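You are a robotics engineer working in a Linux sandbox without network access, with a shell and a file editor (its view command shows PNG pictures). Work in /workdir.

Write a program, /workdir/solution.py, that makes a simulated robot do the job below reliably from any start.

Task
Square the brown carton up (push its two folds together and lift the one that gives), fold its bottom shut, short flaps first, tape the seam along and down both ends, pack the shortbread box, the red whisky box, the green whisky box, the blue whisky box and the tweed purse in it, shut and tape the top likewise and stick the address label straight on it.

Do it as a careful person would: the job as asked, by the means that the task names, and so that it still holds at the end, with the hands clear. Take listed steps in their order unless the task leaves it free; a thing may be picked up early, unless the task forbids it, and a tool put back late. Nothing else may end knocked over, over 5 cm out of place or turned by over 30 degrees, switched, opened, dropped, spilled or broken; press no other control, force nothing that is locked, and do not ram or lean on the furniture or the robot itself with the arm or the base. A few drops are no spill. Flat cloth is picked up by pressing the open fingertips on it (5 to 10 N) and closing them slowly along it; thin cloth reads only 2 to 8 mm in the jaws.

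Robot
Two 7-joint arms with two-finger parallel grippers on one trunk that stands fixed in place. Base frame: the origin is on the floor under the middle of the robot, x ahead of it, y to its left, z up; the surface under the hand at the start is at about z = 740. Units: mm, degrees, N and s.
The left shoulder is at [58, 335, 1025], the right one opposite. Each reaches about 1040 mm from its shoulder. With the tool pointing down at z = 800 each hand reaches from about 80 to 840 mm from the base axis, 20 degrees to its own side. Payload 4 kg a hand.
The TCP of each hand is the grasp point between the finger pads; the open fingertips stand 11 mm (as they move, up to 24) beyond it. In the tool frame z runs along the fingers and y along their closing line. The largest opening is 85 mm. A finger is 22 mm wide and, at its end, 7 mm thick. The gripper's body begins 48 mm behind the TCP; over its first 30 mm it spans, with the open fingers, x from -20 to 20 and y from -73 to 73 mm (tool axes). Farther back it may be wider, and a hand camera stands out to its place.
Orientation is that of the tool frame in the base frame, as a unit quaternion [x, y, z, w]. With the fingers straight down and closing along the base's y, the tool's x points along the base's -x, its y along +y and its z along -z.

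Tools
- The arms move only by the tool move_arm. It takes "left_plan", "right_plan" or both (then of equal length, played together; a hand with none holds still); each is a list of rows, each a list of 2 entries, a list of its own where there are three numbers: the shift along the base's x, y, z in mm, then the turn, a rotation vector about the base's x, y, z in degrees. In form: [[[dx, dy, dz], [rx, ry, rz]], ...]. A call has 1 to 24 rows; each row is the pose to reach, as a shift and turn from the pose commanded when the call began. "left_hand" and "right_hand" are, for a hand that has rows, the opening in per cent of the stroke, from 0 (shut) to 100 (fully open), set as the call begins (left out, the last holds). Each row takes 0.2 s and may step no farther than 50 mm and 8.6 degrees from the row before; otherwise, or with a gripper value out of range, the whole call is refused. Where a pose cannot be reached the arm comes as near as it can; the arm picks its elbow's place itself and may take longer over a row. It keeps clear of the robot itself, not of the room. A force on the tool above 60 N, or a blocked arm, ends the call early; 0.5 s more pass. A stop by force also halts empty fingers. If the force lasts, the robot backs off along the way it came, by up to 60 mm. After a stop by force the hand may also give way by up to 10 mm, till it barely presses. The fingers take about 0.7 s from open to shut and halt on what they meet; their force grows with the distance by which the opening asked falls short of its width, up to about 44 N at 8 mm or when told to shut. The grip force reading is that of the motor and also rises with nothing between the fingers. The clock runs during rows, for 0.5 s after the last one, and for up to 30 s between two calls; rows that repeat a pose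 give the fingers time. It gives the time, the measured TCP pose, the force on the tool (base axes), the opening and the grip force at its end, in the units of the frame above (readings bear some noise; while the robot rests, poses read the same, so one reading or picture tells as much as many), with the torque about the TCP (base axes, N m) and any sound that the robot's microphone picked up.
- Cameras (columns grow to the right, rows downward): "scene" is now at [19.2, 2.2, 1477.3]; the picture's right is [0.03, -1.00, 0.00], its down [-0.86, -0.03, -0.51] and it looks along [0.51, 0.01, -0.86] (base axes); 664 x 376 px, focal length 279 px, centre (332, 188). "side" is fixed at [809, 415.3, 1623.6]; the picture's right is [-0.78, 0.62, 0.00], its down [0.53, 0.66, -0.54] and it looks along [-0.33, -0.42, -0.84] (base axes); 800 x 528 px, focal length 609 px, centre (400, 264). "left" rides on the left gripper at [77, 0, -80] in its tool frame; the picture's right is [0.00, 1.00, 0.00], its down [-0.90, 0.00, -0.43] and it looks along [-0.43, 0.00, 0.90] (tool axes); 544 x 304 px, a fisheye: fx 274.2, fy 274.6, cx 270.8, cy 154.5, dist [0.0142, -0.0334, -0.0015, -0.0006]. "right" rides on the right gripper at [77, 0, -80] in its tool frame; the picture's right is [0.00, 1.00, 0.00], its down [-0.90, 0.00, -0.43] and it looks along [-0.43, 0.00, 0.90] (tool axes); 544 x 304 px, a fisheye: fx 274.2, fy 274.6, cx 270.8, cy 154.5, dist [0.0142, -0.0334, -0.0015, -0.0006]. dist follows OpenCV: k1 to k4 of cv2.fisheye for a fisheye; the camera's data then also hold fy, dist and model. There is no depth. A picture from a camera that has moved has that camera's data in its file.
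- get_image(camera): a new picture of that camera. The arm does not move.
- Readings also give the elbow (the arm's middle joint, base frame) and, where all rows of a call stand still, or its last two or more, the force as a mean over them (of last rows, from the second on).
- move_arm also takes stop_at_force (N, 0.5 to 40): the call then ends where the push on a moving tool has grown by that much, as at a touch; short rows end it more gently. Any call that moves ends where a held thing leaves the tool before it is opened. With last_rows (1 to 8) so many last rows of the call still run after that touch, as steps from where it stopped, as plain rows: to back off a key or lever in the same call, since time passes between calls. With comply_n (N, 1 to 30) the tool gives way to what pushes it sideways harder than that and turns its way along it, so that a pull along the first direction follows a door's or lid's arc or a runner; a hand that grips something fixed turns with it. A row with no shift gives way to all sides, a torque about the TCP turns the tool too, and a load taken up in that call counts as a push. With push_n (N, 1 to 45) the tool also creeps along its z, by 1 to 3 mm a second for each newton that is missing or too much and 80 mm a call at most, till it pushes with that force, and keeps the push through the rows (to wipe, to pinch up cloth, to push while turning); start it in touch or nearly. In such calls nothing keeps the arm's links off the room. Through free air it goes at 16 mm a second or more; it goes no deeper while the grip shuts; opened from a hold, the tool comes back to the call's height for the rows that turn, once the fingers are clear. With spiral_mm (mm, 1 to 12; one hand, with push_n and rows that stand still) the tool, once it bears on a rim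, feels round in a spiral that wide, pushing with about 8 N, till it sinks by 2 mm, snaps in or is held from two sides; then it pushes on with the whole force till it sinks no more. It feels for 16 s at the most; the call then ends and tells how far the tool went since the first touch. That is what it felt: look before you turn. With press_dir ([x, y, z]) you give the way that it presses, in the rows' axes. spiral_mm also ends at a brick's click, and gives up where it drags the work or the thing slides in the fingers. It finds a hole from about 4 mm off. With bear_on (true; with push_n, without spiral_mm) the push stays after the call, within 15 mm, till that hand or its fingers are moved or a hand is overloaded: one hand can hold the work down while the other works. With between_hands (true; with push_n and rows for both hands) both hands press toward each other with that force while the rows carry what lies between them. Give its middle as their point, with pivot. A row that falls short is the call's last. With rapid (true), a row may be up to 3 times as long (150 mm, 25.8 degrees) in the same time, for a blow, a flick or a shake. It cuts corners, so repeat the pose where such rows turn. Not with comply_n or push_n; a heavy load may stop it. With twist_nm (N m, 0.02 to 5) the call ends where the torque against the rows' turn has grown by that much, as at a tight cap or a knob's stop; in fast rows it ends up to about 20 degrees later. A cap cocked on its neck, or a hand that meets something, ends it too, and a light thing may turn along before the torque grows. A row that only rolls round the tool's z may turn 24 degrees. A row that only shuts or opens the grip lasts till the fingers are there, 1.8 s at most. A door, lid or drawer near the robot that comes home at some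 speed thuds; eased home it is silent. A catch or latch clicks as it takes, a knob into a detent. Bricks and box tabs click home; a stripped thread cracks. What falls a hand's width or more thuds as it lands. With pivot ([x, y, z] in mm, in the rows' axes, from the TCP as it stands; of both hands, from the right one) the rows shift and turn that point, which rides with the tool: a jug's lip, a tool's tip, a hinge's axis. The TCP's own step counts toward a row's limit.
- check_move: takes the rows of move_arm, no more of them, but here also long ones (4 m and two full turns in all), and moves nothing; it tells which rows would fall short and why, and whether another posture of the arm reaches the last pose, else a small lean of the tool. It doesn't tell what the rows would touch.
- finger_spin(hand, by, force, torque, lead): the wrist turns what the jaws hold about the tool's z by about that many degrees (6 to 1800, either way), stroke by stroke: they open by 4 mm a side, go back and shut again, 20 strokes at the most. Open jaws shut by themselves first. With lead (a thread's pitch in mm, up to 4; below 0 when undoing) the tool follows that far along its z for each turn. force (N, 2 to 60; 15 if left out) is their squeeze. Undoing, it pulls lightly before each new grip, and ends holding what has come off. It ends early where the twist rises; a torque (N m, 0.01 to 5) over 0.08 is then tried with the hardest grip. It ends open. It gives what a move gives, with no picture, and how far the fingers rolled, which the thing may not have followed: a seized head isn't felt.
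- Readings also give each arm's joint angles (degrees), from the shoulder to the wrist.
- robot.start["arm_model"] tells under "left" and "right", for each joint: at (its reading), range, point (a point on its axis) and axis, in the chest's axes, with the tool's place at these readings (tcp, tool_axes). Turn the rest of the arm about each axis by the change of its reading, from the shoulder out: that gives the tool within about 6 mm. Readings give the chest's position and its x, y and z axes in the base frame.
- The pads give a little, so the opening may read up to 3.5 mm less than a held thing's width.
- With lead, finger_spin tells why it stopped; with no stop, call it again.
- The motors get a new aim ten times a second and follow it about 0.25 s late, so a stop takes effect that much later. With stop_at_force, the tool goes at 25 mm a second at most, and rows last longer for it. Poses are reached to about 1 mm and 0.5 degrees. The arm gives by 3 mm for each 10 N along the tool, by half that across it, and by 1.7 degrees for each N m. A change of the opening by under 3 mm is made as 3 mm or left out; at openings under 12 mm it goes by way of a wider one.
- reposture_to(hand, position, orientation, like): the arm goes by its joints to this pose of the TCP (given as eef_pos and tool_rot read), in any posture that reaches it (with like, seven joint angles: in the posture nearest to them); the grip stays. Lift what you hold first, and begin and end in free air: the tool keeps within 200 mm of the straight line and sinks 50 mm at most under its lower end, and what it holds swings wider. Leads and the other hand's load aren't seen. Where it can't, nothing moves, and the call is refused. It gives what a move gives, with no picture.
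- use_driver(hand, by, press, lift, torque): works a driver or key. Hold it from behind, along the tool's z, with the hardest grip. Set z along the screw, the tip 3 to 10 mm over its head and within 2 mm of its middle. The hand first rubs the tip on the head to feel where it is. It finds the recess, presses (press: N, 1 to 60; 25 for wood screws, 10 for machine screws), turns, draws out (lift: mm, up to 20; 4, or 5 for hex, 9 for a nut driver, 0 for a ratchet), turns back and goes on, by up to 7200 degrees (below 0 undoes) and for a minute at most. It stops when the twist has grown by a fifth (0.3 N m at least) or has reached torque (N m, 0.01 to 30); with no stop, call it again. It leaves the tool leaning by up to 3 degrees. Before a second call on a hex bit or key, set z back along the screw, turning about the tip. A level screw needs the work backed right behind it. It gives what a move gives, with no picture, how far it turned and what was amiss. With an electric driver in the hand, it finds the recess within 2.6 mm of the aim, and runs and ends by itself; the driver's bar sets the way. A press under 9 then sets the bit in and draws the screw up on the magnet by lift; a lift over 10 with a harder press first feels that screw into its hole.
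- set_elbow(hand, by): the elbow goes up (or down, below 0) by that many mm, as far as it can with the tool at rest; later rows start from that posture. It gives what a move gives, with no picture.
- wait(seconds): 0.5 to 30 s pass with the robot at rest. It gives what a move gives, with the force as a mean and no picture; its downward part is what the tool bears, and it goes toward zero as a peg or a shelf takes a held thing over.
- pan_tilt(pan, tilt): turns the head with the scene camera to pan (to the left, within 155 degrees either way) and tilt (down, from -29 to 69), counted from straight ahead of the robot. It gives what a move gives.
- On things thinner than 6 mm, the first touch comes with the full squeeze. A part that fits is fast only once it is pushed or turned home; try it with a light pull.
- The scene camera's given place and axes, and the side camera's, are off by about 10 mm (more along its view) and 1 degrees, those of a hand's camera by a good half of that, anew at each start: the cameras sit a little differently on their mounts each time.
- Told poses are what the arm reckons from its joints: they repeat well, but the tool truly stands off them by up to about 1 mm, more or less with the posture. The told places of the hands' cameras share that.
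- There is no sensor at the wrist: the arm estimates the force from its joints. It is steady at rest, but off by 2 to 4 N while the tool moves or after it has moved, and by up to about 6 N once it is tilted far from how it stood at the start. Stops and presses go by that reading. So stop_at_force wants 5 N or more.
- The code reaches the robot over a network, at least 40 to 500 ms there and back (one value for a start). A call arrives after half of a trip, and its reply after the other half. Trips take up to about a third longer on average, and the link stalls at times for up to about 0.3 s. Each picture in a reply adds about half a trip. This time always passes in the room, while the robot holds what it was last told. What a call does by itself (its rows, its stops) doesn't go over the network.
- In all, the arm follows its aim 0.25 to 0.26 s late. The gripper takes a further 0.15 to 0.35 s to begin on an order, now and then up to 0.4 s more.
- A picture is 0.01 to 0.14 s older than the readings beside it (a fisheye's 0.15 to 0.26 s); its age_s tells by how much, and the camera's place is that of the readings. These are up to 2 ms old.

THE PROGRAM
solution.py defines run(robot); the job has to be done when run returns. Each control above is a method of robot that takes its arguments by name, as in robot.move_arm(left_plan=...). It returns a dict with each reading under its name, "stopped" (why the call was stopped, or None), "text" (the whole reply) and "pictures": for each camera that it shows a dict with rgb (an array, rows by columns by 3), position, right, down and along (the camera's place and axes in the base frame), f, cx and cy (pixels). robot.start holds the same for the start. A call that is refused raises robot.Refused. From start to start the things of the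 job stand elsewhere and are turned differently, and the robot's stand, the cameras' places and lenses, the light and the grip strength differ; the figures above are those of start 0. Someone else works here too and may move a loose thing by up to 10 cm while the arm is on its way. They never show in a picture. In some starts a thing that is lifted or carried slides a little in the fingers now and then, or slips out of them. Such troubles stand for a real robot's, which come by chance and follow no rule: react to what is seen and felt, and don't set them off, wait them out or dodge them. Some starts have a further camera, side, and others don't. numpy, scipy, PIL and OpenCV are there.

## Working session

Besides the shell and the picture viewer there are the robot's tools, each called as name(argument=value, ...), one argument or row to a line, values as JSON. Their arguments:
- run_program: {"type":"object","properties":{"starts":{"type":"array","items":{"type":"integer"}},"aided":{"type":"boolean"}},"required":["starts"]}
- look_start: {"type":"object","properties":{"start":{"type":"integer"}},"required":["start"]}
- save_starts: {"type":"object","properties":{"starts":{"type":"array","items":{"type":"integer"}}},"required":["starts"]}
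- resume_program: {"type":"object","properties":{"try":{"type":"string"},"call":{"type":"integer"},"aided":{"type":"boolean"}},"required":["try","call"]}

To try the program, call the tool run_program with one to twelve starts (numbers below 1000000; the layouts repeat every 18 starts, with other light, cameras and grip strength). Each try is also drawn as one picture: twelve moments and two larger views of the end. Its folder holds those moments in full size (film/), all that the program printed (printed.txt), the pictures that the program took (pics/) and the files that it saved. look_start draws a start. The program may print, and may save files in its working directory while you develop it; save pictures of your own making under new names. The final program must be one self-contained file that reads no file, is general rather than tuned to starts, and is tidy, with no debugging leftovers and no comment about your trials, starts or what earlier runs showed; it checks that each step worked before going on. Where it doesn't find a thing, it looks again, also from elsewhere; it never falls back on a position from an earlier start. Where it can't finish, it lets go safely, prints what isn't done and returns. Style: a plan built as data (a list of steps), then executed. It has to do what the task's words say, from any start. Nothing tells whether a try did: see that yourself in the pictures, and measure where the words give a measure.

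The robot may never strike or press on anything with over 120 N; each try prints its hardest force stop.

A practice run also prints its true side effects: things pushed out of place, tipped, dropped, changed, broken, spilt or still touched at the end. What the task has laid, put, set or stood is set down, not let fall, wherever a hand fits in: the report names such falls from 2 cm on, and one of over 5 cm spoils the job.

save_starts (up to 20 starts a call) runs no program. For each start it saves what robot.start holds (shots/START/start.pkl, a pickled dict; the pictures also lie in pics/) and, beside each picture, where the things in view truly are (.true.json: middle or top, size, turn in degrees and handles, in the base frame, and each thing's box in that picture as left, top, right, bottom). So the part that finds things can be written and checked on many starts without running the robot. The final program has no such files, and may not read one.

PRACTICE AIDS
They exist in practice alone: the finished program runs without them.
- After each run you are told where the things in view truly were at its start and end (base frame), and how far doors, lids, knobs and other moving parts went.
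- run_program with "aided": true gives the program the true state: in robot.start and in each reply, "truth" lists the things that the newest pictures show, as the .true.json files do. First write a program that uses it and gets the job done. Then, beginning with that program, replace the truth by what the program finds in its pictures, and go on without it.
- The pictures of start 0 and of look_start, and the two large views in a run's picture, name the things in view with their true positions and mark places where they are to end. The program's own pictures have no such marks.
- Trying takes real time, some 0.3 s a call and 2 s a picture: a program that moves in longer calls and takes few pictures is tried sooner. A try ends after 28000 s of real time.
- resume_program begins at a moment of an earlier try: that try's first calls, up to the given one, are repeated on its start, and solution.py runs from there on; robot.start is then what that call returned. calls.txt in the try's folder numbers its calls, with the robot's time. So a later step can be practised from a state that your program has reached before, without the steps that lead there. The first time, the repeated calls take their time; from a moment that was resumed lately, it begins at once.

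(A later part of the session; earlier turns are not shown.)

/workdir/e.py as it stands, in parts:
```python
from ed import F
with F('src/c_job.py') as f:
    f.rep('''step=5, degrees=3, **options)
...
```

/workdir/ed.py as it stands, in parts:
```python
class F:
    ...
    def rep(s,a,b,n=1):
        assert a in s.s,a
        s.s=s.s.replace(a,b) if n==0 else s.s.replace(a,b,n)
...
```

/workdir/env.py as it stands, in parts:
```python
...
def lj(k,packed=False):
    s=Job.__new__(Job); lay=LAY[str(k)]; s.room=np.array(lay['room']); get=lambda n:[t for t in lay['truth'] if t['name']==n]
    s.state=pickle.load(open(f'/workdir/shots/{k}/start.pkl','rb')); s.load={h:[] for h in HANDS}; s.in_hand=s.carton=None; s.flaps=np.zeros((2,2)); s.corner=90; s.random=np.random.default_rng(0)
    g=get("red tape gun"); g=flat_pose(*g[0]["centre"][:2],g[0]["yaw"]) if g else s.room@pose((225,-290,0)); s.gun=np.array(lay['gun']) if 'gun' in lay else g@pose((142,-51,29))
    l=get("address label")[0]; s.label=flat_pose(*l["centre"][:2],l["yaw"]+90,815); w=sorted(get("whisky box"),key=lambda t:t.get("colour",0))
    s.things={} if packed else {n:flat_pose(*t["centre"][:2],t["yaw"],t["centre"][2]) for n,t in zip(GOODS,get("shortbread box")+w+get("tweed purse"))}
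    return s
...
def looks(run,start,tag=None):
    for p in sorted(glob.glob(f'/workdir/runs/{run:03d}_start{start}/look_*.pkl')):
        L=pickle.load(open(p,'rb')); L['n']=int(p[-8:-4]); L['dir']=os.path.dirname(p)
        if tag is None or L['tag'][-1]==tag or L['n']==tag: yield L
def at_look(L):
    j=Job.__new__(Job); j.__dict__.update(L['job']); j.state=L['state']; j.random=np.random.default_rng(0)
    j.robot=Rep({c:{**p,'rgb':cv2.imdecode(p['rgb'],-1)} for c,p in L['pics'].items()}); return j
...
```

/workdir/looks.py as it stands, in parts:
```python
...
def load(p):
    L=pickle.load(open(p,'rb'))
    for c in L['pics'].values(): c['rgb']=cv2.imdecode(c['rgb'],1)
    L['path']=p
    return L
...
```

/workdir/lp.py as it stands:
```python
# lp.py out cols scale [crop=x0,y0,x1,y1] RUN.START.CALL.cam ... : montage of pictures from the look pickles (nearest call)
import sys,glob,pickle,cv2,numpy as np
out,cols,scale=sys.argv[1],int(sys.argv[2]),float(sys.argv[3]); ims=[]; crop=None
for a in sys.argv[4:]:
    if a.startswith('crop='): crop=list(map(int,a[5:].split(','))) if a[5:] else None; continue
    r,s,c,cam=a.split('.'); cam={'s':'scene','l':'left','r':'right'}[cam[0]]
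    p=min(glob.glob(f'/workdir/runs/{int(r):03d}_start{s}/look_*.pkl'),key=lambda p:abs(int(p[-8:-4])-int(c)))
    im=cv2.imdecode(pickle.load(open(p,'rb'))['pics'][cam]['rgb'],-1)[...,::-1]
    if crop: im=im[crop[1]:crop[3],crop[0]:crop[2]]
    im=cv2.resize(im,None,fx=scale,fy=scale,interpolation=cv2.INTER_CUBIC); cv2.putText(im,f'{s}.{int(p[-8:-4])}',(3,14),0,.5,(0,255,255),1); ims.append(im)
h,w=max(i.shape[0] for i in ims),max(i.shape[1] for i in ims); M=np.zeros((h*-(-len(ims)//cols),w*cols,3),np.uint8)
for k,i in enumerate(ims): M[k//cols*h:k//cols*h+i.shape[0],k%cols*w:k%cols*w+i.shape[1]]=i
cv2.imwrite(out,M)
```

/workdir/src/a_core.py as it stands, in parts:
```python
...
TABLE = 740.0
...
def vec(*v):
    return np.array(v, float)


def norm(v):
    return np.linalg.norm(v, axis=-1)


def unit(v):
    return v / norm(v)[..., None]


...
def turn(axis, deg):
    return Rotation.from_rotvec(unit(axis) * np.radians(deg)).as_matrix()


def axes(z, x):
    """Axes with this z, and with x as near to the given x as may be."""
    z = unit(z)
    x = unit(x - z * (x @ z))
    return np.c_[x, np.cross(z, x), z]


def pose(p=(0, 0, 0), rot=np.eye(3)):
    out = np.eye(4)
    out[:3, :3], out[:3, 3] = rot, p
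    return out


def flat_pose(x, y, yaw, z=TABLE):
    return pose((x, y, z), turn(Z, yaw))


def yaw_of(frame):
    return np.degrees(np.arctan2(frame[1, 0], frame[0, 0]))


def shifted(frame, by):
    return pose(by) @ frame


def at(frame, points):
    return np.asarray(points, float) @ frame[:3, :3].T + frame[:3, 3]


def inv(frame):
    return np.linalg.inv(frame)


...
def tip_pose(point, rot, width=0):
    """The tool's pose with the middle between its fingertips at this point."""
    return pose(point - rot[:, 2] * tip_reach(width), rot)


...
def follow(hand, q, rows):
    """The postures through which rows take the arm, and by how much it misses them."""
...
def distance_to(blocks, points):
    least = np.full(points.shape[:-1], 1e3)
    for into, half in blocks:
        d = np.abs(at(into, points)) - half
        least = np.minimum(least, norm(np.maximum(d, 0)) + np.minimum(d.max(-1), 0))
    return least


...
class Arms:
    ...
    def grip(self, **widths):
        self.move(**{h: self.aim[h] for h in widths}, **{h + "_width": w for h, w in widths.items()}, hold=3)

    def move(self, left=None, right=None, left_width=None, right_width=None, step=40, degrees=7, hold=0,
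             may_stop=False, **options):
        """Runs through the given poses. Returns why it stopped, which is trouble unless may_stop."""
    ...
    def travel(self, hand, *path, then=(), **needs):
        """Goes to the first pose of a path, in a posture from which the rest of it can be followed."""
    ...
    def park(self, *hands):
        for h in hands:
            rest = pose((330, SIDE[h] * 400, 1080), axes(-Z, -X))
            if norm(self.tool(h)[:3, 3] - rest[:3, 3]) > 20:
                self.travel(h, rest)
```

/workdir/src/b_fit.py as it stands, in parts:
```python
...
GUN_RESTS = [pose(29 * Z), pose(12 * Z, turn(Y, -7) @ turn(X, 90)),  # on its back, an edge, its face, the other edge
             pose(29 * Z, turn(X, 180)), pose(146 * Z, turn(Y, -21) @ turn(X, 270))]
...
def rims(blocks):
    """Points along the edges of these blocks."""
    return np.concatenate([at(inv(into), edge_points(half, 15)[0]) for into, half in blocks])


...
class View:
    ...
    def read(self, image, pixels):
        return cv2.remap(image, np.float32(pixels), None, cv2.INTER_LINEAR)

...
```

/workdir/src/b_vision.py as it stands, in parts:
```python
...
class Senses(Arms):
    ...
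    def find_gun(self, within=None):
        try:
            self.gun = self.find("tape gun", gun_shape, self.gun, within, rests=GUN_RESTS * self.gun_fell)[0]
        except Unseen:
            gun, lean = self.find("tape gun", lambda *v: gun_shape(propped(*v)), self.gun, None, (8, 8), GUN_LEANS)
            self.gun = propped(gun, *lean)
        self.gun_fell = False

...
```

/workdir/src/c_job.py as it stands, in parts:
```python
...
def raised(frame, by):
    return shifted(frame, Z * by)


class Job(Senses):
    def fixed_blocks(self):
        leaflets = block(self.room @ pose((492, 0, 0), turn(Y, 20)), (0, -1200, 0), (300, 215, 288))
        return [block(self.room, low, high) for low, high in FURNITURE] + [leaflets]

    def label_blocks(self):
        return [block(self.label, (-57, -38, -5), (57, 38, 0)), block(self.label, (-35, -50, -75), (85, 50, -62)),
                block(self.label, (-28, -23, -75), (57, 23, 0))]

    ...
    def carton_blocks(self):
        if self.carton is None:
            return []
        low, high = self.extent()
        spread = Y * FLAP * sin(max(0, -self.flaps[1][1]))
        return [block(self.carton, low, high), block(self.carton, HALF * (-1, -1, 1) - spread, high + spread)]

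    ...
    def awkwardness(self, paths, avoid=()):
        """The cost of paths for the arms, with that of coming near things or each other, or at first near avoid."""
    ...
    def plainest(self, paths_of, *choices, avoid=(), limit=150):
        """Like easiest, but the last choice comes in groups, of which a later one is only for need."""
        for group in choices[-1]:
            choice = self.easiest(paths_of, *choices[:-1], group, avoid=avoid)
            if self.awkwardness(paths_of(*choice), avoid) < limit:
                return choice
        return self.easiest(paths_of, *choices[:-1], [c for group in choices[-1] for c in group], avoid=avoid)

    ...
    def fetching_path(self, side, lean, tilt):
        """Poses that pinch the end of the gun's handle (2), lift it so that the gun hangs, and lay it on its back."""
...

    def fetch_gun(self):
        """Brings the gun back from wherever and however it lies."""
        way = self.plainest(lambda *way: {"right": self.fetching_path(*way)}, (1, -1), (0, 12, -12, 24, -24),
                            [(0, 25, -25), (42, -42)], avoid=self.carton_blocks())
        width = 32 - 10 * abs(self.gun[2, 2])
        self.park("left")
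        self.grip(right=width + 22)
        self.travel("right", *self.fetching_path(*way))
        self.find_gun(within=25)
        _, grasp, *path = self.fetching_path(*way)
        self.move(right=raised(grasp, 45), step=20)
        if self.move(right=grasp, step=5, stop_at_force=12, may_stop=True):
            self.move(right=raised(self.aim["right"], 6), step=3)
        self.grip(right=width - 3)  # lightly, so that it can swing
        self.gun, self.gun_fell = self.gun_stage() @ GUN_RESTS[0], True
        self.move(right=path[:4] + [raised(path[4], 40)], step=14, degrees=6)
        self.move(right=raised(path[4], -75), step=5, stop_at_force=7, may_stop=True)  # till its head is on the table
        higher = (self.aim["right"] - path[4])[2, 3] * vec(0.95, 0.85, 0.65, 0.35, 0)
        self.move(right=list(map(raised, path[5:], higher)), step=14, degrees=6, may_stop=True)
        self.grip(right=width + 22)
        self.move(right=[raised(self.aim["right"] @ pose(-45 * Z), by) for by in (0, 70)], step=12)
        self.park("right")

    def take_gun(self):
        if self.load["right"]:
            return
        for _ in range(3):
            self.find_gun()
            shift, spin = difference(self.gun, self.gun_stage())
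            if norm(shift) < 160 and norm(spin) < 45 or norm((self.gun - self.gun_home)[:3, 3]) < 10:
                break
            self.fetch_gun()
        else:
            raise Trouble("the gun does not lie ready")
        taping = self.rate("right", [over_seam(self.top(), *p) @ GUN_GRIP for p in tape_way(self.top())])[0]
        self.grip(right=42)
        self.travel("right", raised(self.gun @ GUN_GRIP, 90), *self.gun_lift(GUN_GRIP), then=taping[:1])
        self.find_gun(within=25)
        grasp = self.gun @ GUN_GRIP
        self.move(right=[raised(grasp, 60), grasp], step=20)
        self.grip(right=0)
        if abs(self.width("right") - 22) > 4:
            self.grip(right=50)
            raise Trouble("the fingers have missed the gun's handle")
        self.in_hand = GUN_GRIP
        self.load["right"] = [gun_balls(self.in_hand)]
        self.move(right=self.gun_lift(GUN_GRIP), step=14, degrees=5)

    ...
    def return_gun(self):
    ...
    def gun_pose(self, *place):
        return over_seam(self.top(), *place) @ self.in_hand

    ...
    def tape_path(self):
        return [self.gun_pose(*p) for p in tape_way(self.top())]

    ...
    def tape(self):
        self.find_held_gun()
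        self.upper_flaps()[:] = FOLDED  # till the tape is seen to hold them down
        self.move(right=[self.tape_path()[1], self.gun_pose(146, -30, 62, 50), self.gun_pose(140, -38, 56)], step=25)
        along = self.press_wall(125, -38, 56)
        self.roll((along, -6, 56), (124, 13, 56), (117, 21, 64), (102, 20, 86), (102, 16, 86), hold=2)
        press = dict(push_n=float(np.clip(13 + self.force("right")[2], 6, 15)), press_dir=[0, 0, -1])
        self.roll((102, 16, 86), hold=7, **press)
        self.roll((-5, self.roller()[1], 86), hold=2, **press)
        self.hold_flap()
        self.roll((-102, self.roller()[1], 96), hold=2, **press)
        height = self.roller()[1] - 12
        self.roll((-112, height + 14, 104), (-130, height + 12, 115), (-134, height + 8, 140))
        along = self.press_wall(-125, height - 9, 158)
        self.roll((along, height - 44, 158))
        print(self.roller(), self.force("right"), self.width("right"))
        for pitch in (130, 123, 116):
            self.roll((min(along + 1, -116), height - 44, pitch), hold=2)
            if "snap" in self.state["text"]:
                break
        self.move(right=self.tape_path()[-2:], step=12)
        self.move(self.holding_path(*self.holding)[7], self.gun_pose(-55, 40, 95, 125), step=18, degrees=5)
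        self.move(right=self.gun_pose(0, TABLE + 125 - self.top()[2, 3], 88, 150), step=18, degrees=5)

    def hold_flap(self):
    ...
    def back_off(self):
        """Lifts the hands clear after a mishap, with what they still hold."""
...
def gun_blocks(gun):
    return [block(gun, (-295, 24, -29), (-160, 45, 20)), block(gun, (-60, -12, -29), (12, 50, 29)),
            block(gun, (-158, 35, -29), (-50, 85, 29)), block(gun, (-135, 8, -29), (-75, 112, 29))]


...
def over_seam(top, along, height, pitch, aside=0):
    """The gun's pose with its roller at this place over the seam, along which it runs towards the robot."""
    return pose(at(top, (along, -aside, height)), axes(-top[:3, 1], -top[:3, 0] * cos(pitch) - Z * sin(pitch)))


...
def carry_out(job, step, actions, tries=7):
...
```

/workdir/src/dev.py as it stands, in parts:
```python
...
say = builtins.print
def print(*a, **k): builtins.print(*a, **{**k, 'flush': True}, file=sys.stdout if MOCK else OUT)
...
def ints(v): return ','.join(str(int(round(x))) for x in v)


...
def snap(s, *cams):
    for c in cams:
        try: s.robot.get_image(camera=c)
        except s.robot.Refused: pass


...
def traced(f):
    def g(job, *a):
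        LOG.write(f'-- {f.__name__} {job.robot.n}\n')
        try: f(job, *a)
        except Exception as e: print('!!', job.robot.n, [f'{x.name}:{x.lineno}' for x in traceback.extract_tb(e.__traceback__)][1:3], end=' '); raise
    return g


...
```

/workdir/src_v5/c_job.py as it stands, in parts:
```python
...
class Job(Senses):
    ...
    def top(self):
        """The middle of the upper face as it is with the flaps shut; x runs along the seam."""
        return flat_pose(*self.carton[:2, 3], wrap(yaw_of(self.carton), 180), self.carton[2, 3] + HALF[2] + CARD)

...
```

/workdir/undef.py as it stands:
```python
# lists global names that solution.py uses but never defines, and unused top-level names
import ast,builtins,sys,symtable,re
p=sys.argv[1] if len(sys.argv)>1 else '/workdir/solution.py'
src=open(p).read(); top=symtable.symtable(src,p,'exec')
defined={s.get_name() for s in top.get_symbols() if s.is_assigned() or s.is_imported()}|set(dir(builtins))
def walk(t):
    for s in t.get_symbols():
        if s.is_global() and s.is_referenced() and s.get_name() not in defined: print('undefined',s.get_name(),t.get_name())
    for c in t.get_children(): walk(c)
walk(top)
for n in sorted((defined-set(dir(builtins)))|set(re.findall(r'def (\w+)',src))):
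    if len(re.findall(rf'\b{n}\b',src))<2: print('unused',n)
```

View /workdir/v/a.png

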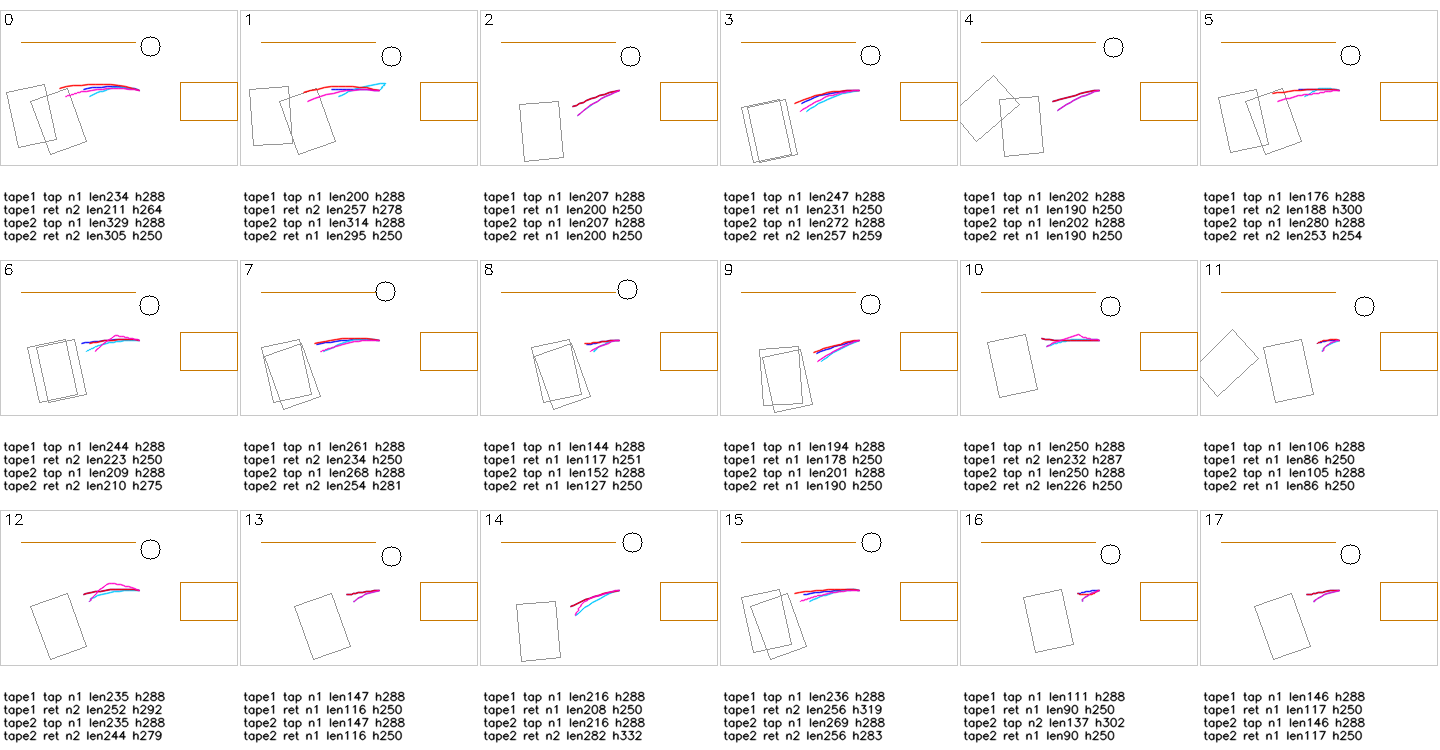

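```bash
cd /workdir && python - <<'E'
from ed import F
with F('src/c_job.py') as f:
    f.rep("""self.gun_pose(-55, 40, 95, 125), step=18, degrees=5)
        self.move(right=self.gun_pose(0, TABLE + 125 - self.top()[2, 3], 88, 150), step=18, degrees=5)
""","""self.gun_pose(-55, 50, 95, 120), step=18, degrees=5)
        self.move(right=self.tape_path()[0], step=18, degrees=5)
""")
    f.rep('''    def fetch_gun(self):
        """Brings the gun back from wherever and however it lies."""
        way = self.plainest(lambda *way: {"right": self.fetching_path(*way)}, (1, -1), (0, 12, -12, 24, -24),
                            [(0, 25, -25), (42, -42)], avoid=self.carton_blocks())
        width = 32 - 10 * abs(self.gun[2, 2])
        self.park("left")
        self.grip(right=width + 22)
        self.travel("right", *self.fetching_path(*way))
        self.find_gun(within=25)
        _, grasp, *path = self.fetching_path(*way)
        self.move(right=raised(grasp, 45), step=20)
        if self.move(right=grasp, step=5, stop_at_force=12, may_stop=True):
            self.move(right=raised(self.aim["right"], 6), step=3)
        self.grip(right=width - 3)  # lightly, so that it can swing
        self.gun, self.gun_fell''','''    def pinch_gun(self, paths, way, width):
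        """Takes the gun lightly, so that it can swing, at the second pose of a path. Gives the poses that follow."""
        self.park("left")
        self.grip(right=width + 22)
        self.travel("right", *paths(*way)["right"])
        self.find_gun(within=25)
        _, grasp, *rest = paths(*way)["right"]
        self.move(right=raised(grasp, 45), step=20)
        if self.move(right=grasp, step=5, stop_at_force=12, may_stop=True):
            self.move(right=raised(self.aim["right"], 6), step=3)
        self.grip(right=width - 3)
        return rest

    def draw_gun(self, limit):
        """Draws the gun by its head to where its handle has more room, unless that is more awkward than limit."""
        blocks, rim = self.fixed_blocks()[1:] + self.carton_blocks() + self.label_blocks(), rims(gun_blocks(self.gun))
        on_edge = abs(self.gun[2, 1]) > abs(self.gun[2, 2])

        def merit(by):
            gaps = [distance_to(blocks, rim + part * by).min() for part in np.linspace(0, 1, 7)]
            hub, end = at(self.gun, [(-104, 60, 0), (-264, 34.5, 0)]) + by
            room = min(110, distance_to(blocks, end + 45 * Z)) - abs(at(inv(self.room), hub)[0] - 220) / 4
            return room + 4 * min(0, min(gaps) - min(5, gaps[0])) - norm(by) / 20

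        def paths(side, bearing, tilt):
            point = at(self.gun, (-104, 60, 0)) + 30 * Z if on_edge else self.gun[:3, 3] + 10 * Z
            across = unit(self.gun[:3, 2] * (1, 1, 0)) if on_edge else turn(self.gun[:3, 2], -25) @ self.gun[:3, 1]
            grasp = pose(point, turn(turn(Z, bearing) @ across, tilt) @ axes(-Z, side * np.cross(Z, across)))
            return {"right": [raised(grasp, 90), grasp, raised(grasp, 6), shifted(grasp, shift + 3 * Z)]}

        shift = max(vec(*product(range(-320, 161, 20), range(-200, 201, 20), [0])), key=merit)
        way = self.plainest(paths, (1, -1), (0, 25, -25), [(0, 20, -20), (40, -40)], avoid=self.carton_blocks())
        if norm(shift) < 50 or self.awkwardness(paths(*way), self.carton_blocks()) > limit:
            return False
        self.move(right=self.pinch_gun(paths, way, 53 if on_edge else 24), step=10, may_stop=True)
        self.gun, self.gun_fell = shifted(self.gun, shift), True
        self.grip(right=self.width("right") + 25)
        self.move(right=raised(self.aim["right"], 90), step=15)
        self.park("right")
        return True

    def fetch_gun(self):
        """Brings the gun back from wherever and however it lies, or first out of a tight spot."""
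        def paths(*way):
            return {"right": self.fetching_path(*way)}

        way = self.plainest(paths, (1, -1), (0, 12, -12, 24, -24), [(0, 25, -25), (42, -42)],
                            avoid=self.carton_blocks())
        cost, width = self.awkwardness(paths(*way), self.carton_blocks()), 32 - 10 * abs(self.gun[2, 2])
        if cost > 400 and self.draw_gun(cost):
            return
        path = self.pinch_gun(paths, way, width)
        self.gun, self.gun_fell''')
    f.rep("""        for _ in range(3):
            self.find_gun()
            shift, spin""","""        for _ in range(4):
            self.find_gun()
            shift, spin""")
E
grep -n "^def axes" -A6 src/a_core.py; python mk.py; cat > t9.py <<'E'
exec(open('env.py').read()); import time,pc
def trial(j,tag):
    P=lambda *way: {"right": j.fetching_path(*way)}
    t=time.process_time(); way=j.plainest(P,(1, -1), (0, 12, -12, 24, -24), [(0, 25, -25), (42,-42)], avoid=j.carton_blocks()); c=j.awkwardness(P(*way), j.carton_blocks())
    out=[tag, ints((inv(j.room)@j.gun)[:3,3]), round(yaw_of(j.gun)), ints(j.gun[2,1:3]), 'fetch',round(c)]
    if c>400:
        def pinch(paths,way,w):
            p=paths(*way)['right']; out.extend(['draw',way,round(j.awkwardness(paths(*way),j.carton_blocks())),ints((p[-1]-p[1])[:2,3])]); return p[2:]
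        j.pinch_gun=pinch; j.move=j.grip=j.park=lambda *a,**k:None; j.width=lambda h:0; j.aim={'right':pose()}
        if j.draw_gun(c):
            way=j.plainest(P,(1, -1), (0, 12, -12, 24, -24), [(0, 25, -25), (42,-42)], avoid=j.carton_blocks()); out+=['then',round(j.awkwardness(P(*way), j.carton_blocks()))]
    say(*out,f'{time.process_time()-t:.0f}s')
j=lj(1); j.carton=flat_pose(456,86,7,866); j.flaps[:]=((0,0),(90,90)); j.gun_fell=True; j.setbacks=0
j.gun=j.room@flat_pose(400,-250,172,0)@GUN_RESTS[1]; trial(j,'91')
trial(at_look(list(looks(73,63,255))[0]),'63')
R=np.random.default_rng(1)
for i in range(14):
    while True:
        j=lj(R.integers(18),True); j.carton=j.room@flat_pose(175,60,10,50.5); j.flaps[:]=90; j.setbacks=0
        j.gun=j.room@flat_pose(R.uniform(200,420),R.uniform(-330,-100),R.uniform(120,280),0)@GUN_RESTS[R.integers(4)]
        if distance_to(j.fixed_blocks()[1:]+j.carton_blocks()+j.label_blocks(),rims(gun_blocks(j.gun))).min()>0: break
    trial(j,i)
E
python t9.py 2>&1 | tail -20 | cut -c1-200
```

```text
68:def axes(z, x):
69-    """Axes with this z, and with x as near to the given x as may be."""
70-    z = unit(z)
71-    x = unit(x - z * (x @ z))
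72-    return np.c_[x, np.cross(z, x), z]
73-
74-
91 400,-250,12 167 1,0 fetch 3852 draw (1, 0, -40) 97 -280,160 then 259 18s
63 284,-187,146 -102 -1,0 fetch 1267 draw (1, -25, 0) 169 -20,-160 then 206 20s
0 409,-297,29 -94 0,-1 fetch 29 2s
1 371,-189,29 -98 0,-1 fetch 219 8s
2 316,-224,29 125 0,1 fetch 44 3s
3 312,-212,146 -120 -1,0 fetch 213 9s
4 202,-181,12 -123 1,0 fetch 358 8s
5 262,-280,146 -143 -1,0 fetch 223 9s
6 293,-194,146 124 -1,0 fetch 219 9s
7 402,-140,29 -104 0,-1 fetch 48 1s
8 214,-140,146 140 -1,0 fetch 241 10s
9 254,-271,146 135 -1,0 fetch 243 9s
10 373,-262,29 -113 0,-1 fetch 41 1s
11 286,-277,29 -100 0,1 fetch 31 3s
12 255,-313,146 -86 -1,0 fetch 203 11s
13 258,-264,12 132 1,0 fetch 245 7s
```

```bash
cd /workdir; python lp.py v/a.png 3 1.0 75.24.171.r 75.57.65.r 75.63.142.r
```

```text
(no output)
```

View /workdir/v/a.png

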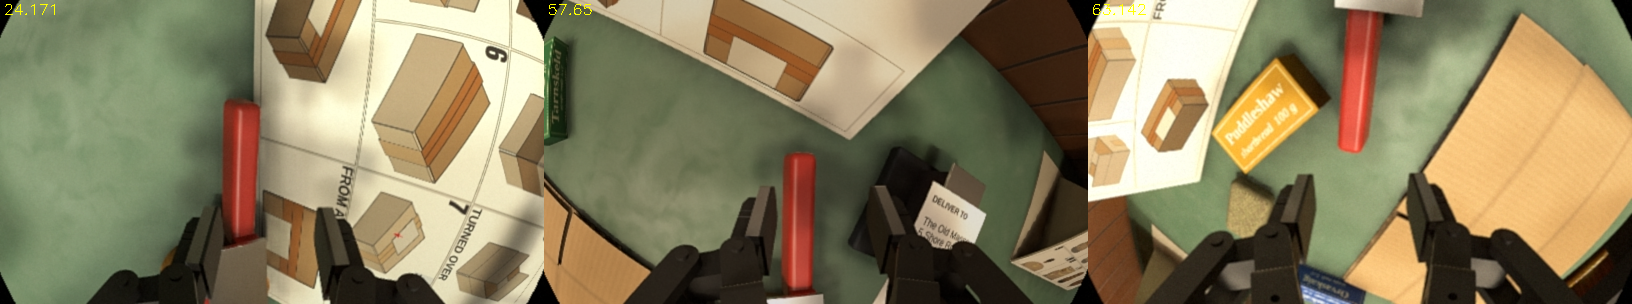

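```bash
cd /workdir && python - <<'E'
exec(open('env.py').read())
ims=[]
for s,n in ((24,165),(57,59),(63,134),(57,94),(57,129)):
    L=list(looks(75,s,n))[0]; L2=[l for l in looks(75,s) if l['n']>n][0]; g=L2['job']['gun']
    for cam in ('scene',):
        p=L['pics'][cam]; im=cv2.imdecode(p['rgb'],-1)[...,::-1]; d=at(g,(-80,40,0))-vec(*p['position'])
        x,y=(int(p[c]+p['f']*(d@vec(*p[a]))/(d@vec(*p['along']))) for c,a in (('cx','right'),('cy','down')))
        ims.append(cv2.resize(im[y-35:y+35,x-40:x+40],None,fx=4,fy=4,interpolation=cv2.INTER_CUBIC))
cv2.imwrite('/workdir/v/a.png',np.hstack(ims))
E
```

```text
(no output)
```

View /workdir/v/a.png

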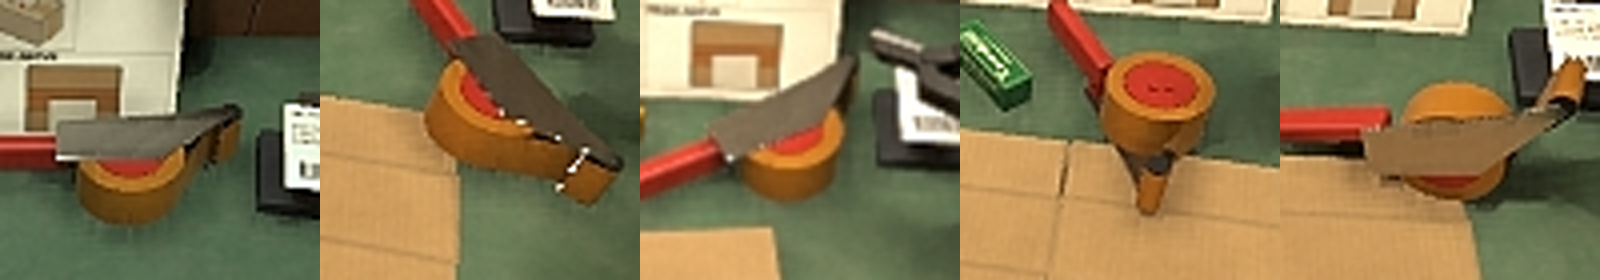

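```bash
cd /workdir && python - <<'E'
from ed import F
with F('src/c_job.py') as f:
    f.rep('''Draws the gun by its head to''','''Draws the gun by its roll to''')
    f.rep('''        on_edge = abs(self.gun[2, 1]) > abs(self.gun[2, 2])
''','''        on_edge = abs(self.gun[2, 1]) > abs(self.gun[2, 2])
        width, height, press = (53, 12, {}) if on_edge else (24, 31, dict(push_n=12, press_dir=[0, 0, -1]))
''')
    f.rep('''            point = at(self.gun, (-104, 60, 0)) + 30 * Z if on_edge else self.gun[:3, 3] + 10 * Z
            across = unit(self.gun[:3, 2] * (1, 1, 0)) if on_edge else turn(self.gun[:3, 2], -25) @ self.gun[:3, 1]
            grasp = pose(point, turn(turn(Z, bearing) @ across, tilt) @ axes(-Z, side * np.cross(Z, across)))
            return {"right": [raised(grasp, 90), grasp, raised(grasp, 6), shifted(grasp, shift + 3 * Z)]}
''','''            rot = turn(Z, yaw_of(self.gun)) @ turn(turn(Z, bearing) @ Y, tilt) @ axes(-Z, side * X)
            grasp = tip_pose(at(self.gun, (-104, 60, -2)) + height * Z, rot, width)
            return {"right": [raised(grasp, 90), *[grasp] * 6, shifted(grasp, shift)]}
''')
    f.rep('''self.pinch_gun(paths, way, 53 if on_edge else 24), step=10, may_stop=True)
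        self.gun, self.gun_fell = shifted(self.gun, shift), True
        self.grip(right=self.width("right") + 25)
''','''self.pinch_gun(paths, way, width), step=10, may_stop=True, **press)
        self.gun, self.gun_fell = shifted(self.gun, shift), True
        self.grip(right=width + 22)
''')
E
grep -n "^def subdivide" -A14 src/a_core.py; python mk.py; sed -i 's/for i in range(14):/j.gun=j.room@flat_pose(385,-215,165,0)@GUN_RESTS[2]; trial(j,"face")\nfor i in range(0):/' t9.py; python t9.py 2>&1 | tail -5 | cut -c1-200; grep -n "post\|'stop'\|\"stop\"" src/dev.py | cut -c1-200; grep -n "^NAMES" src/dev.py
```

```text
113:def subdivide(paths, step, degrees):
114-    """Cuts paths of equal length into rows that stay in step with one another."""
115-    rows = [[] for _ in paths]
116-    for i in range(1, len(paths[0])):
117-        legs = [difference(p[i - 1], p[i]) for p in paths]
118-        n = max(1, *(int(np.ceil(max(norm(s) / step, norm(r) / degrees) - 1e-6)) for s, r in legs))
119-        for out, p in zip(rows, paths):
120-            out += [between(p[i - 1], p[i], (j + 1) / n) for j in range(n)]
121-    return rows
122-
123-
124-def tip_reach(width):
125-    """How far the fingertips stand beyond the TCP at this opening."""
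126-    return 23.5 - 0.92 * (56.9 - np.sqrt(57.15 ** 2 - (width / 2 - 5) ** 2))
127-
91 400,-250,12 167 1,0 fetch 3852 draw (1, 0, 40) 53 -280,160 then 259 19s
63 284,-187,146 -102 -1,0 fetch 1267 draw (1, -25, 0) 146 -20,-160 then 206 19s
face 385,-215,29 160 0,-1 fetch 2840 draw (-1, 0, 40) 8 -260,120 then 68 12s
163:        if name == CFG.get('stop'): break
166:    if CFG.get('post'): exec(open(CFG['post']).read(), {**globals(), 'job': job})
138:NAMES = 'survey square bottomup short1 crease lengthwise long1 tape1 onside upright spread pack1 pack2 pack3 pack4 pack5 shut2 place2 tape2 place3 label gunback check3'.split()
```

```bash
cd /workdir && sed -n 76,125p src/b_vision.py; sed -n 140,166p src/dev.py | cut -c1-200
```

```text
    def locate(self, name, views, shape_at, guesses, spread=(), step=12):
        """The best fit of a shape from any of the guesses: its place and further parameters, or None."""
        best, least = None, 0.55
        for guess in guesses:
            if least > 0.8 and norm((guess - best[0])[:3, 3]) + norm(difference(guess, best[0])[1]) < 15:
                break
            values, share, doubt = fit(views, lambda v: shape_at(moved(guess, v), *v[3:]), (20, 20, 10, *spread),
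                                       self.others(name), step=step)
            self.note(name, moved(guess, values), values, share, doubt)
            if share > least and doubt[:3].max() < 5:
                best, least = (moved(guess, values), values[3:]), share + 0.05
        return best

    def note(self, *args):
        pass

    def anywhere(self, views, shape_at, rest, period=360, count=4):
        """Likely places of a thing that rests like this on the free part of the table."""
        return search(views, shape_at, self.room @ pose(280 * X) @ rest, (288, 480), range(0, period, 12), 12, count)

    def find(self, name, shape_at, old, within, spread=(), rests=()):
        """Looks for a thing near its old place, and then from elsewhere and everywhere.

        With within, the hands are poised for it and stay so; the thing may then have moved by that much."""
        views = self.look()
        for attempt in range(4):
            guesses = [old] + search(views, shape_at, old, (120, 120), range(-48, 49, 12), count=4)
            if attempt > 1 or rests:
                for rest in rests or [pose(Z * (old[2, 3] - TABLE), old[:3, :3])]:
                    guesses += self.anywhere([views[attempt > 0], views[-1]], shape_at, rest)
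            found = self.locate(name, views, shape_at, guesses, spread)
            if within:
                self.missed = not found and not self.missed
                found = found or (old, np.zeros(len(spread)))
                if self.missed or sum(norm(d) for d in difference(old, found[0])) > within:
                    old[:] = found[0]
                    raise Moved(f"the {name} has moved")
            if found:
                return found
            free = [h for h in HANDS if not self.load[h]]
            self.park(*free)
            views = self.look_round(20 * (-1) ** attempt) + [self.view(h) for h in HANDS]
            if attempt:
                views.append(self.look_from(old[:3, 3], free, (260 + 40 * attempt, 190), (0, -45, 45), (0.4, 1)))
        raise Unseen(f"the {name} is not to be seen")

    def find_flat(self, within=None):
        self.flat = self.find("flat carton", flat_shape, self.flat, within)[0]



def traced(f):
    def g(job, *a):
        LOG.write(f'-- {f.__name__} {job.robot.n}\n')
        try: f(job, *a)
        except Exception as e: print('!!', job.robot.n, [f'{x.name}:{x.lineno}' for x in traceback.extract_tb(e.__traceback__)][1:3], end=' '); raise
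    return g


def run(robot):
    global LOG
    LOG = open('log.txt', 'w', buffering=1)
    cv2.setNumThreads(1)
    job = Job(Counting(robot, CFG.get('call', 0)))
    first = 0
    if CFG.get('state'):
        job.__dict__.update(pickle.load(open(CFG['state'], 'rb')))
        first = (NAMES + ['END']).index(CFG['from'])
    if CFG.get('pre'): exec(open(CFG['pre']).read(), {**globals(), 'job': job})
    for name, (step, *actions) in list(zip(NAMES + ['END'], PLAN + [('',)]))[first:]:
        pickle.dump({k: v for k, v in job.__dict__.items() if k not in SKIP}, open(f'st_{name}.pkl', 'wb'))
        print(f'\n== {name} from call {job.robot.n} t={job.state["time"]:.1f}'); LOG.write(f'== {name} {job.robot.n}\n')
        if name == CFG.get('stop'): break
        if not carry_out(job, name, [(traced(f), *a) for f, *a in actions]):
            say('FAILED', name); job.snap('side', 'scene'); carry_out(job, 'let go', [(Job.let_go,)], 2); break
    if CFG.get('post'): exec(open(CFG['post']).read(), {**globals(), 'job': job})
```

```bash
cd /workdir && cat > pre4.py <<'E'
_fetch, _draw = Job.fetch_gun, Job.draw_gun
def fetch(s):
    print('fetch', s.robot.n, ints((inv(s.room) @ s.gun)[:3, 3]), ints(10 * s.gun[2, 0:3]), round(yaw_of(s.gun))); _fetch(s)
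def draw(s, limit):
    r = _draw(s, limit); print('draw', round(limit), r, s.robot.n); return r
Job.fetch_gun, Job.draw_gun = fetch, draw
for d, y in ((320, -250), (270, -170), (310, -215), (0, 0)):
    if not carry_out(job, 'take', [(traced(Job.take_gun),)], 5): say('FAILED', d); job.snap('side', 'scene'); break
    if d == 0: job.return_gun(); say('ALL OK'); break
    try: job.travel('right', over_seam(job.room, d, 165, 85, -y) @ job.in_hand)
    except Trouble as e: print('travel', e)
    job.load['right'], job.in_hand, job.gun_fell = [], None, True
    print('DROP', d, job.robot.n)
    job.grip(right=62); job.back_off()
E
python mk.py stop=onside post=/workdir/pre4.py && python mock.py 11 2>&1 | cut -c1-300; python undef.py | grep -v LOG
```

```text
11/0 t=1198 gun 2416 2431 686  bottomup{Jr=3@241j4} upright{Jr=5@241j4 roomr=8@241b7/8}
undefined self top
unused __getattr__
unused _easiest
unused optimize
unused os
```

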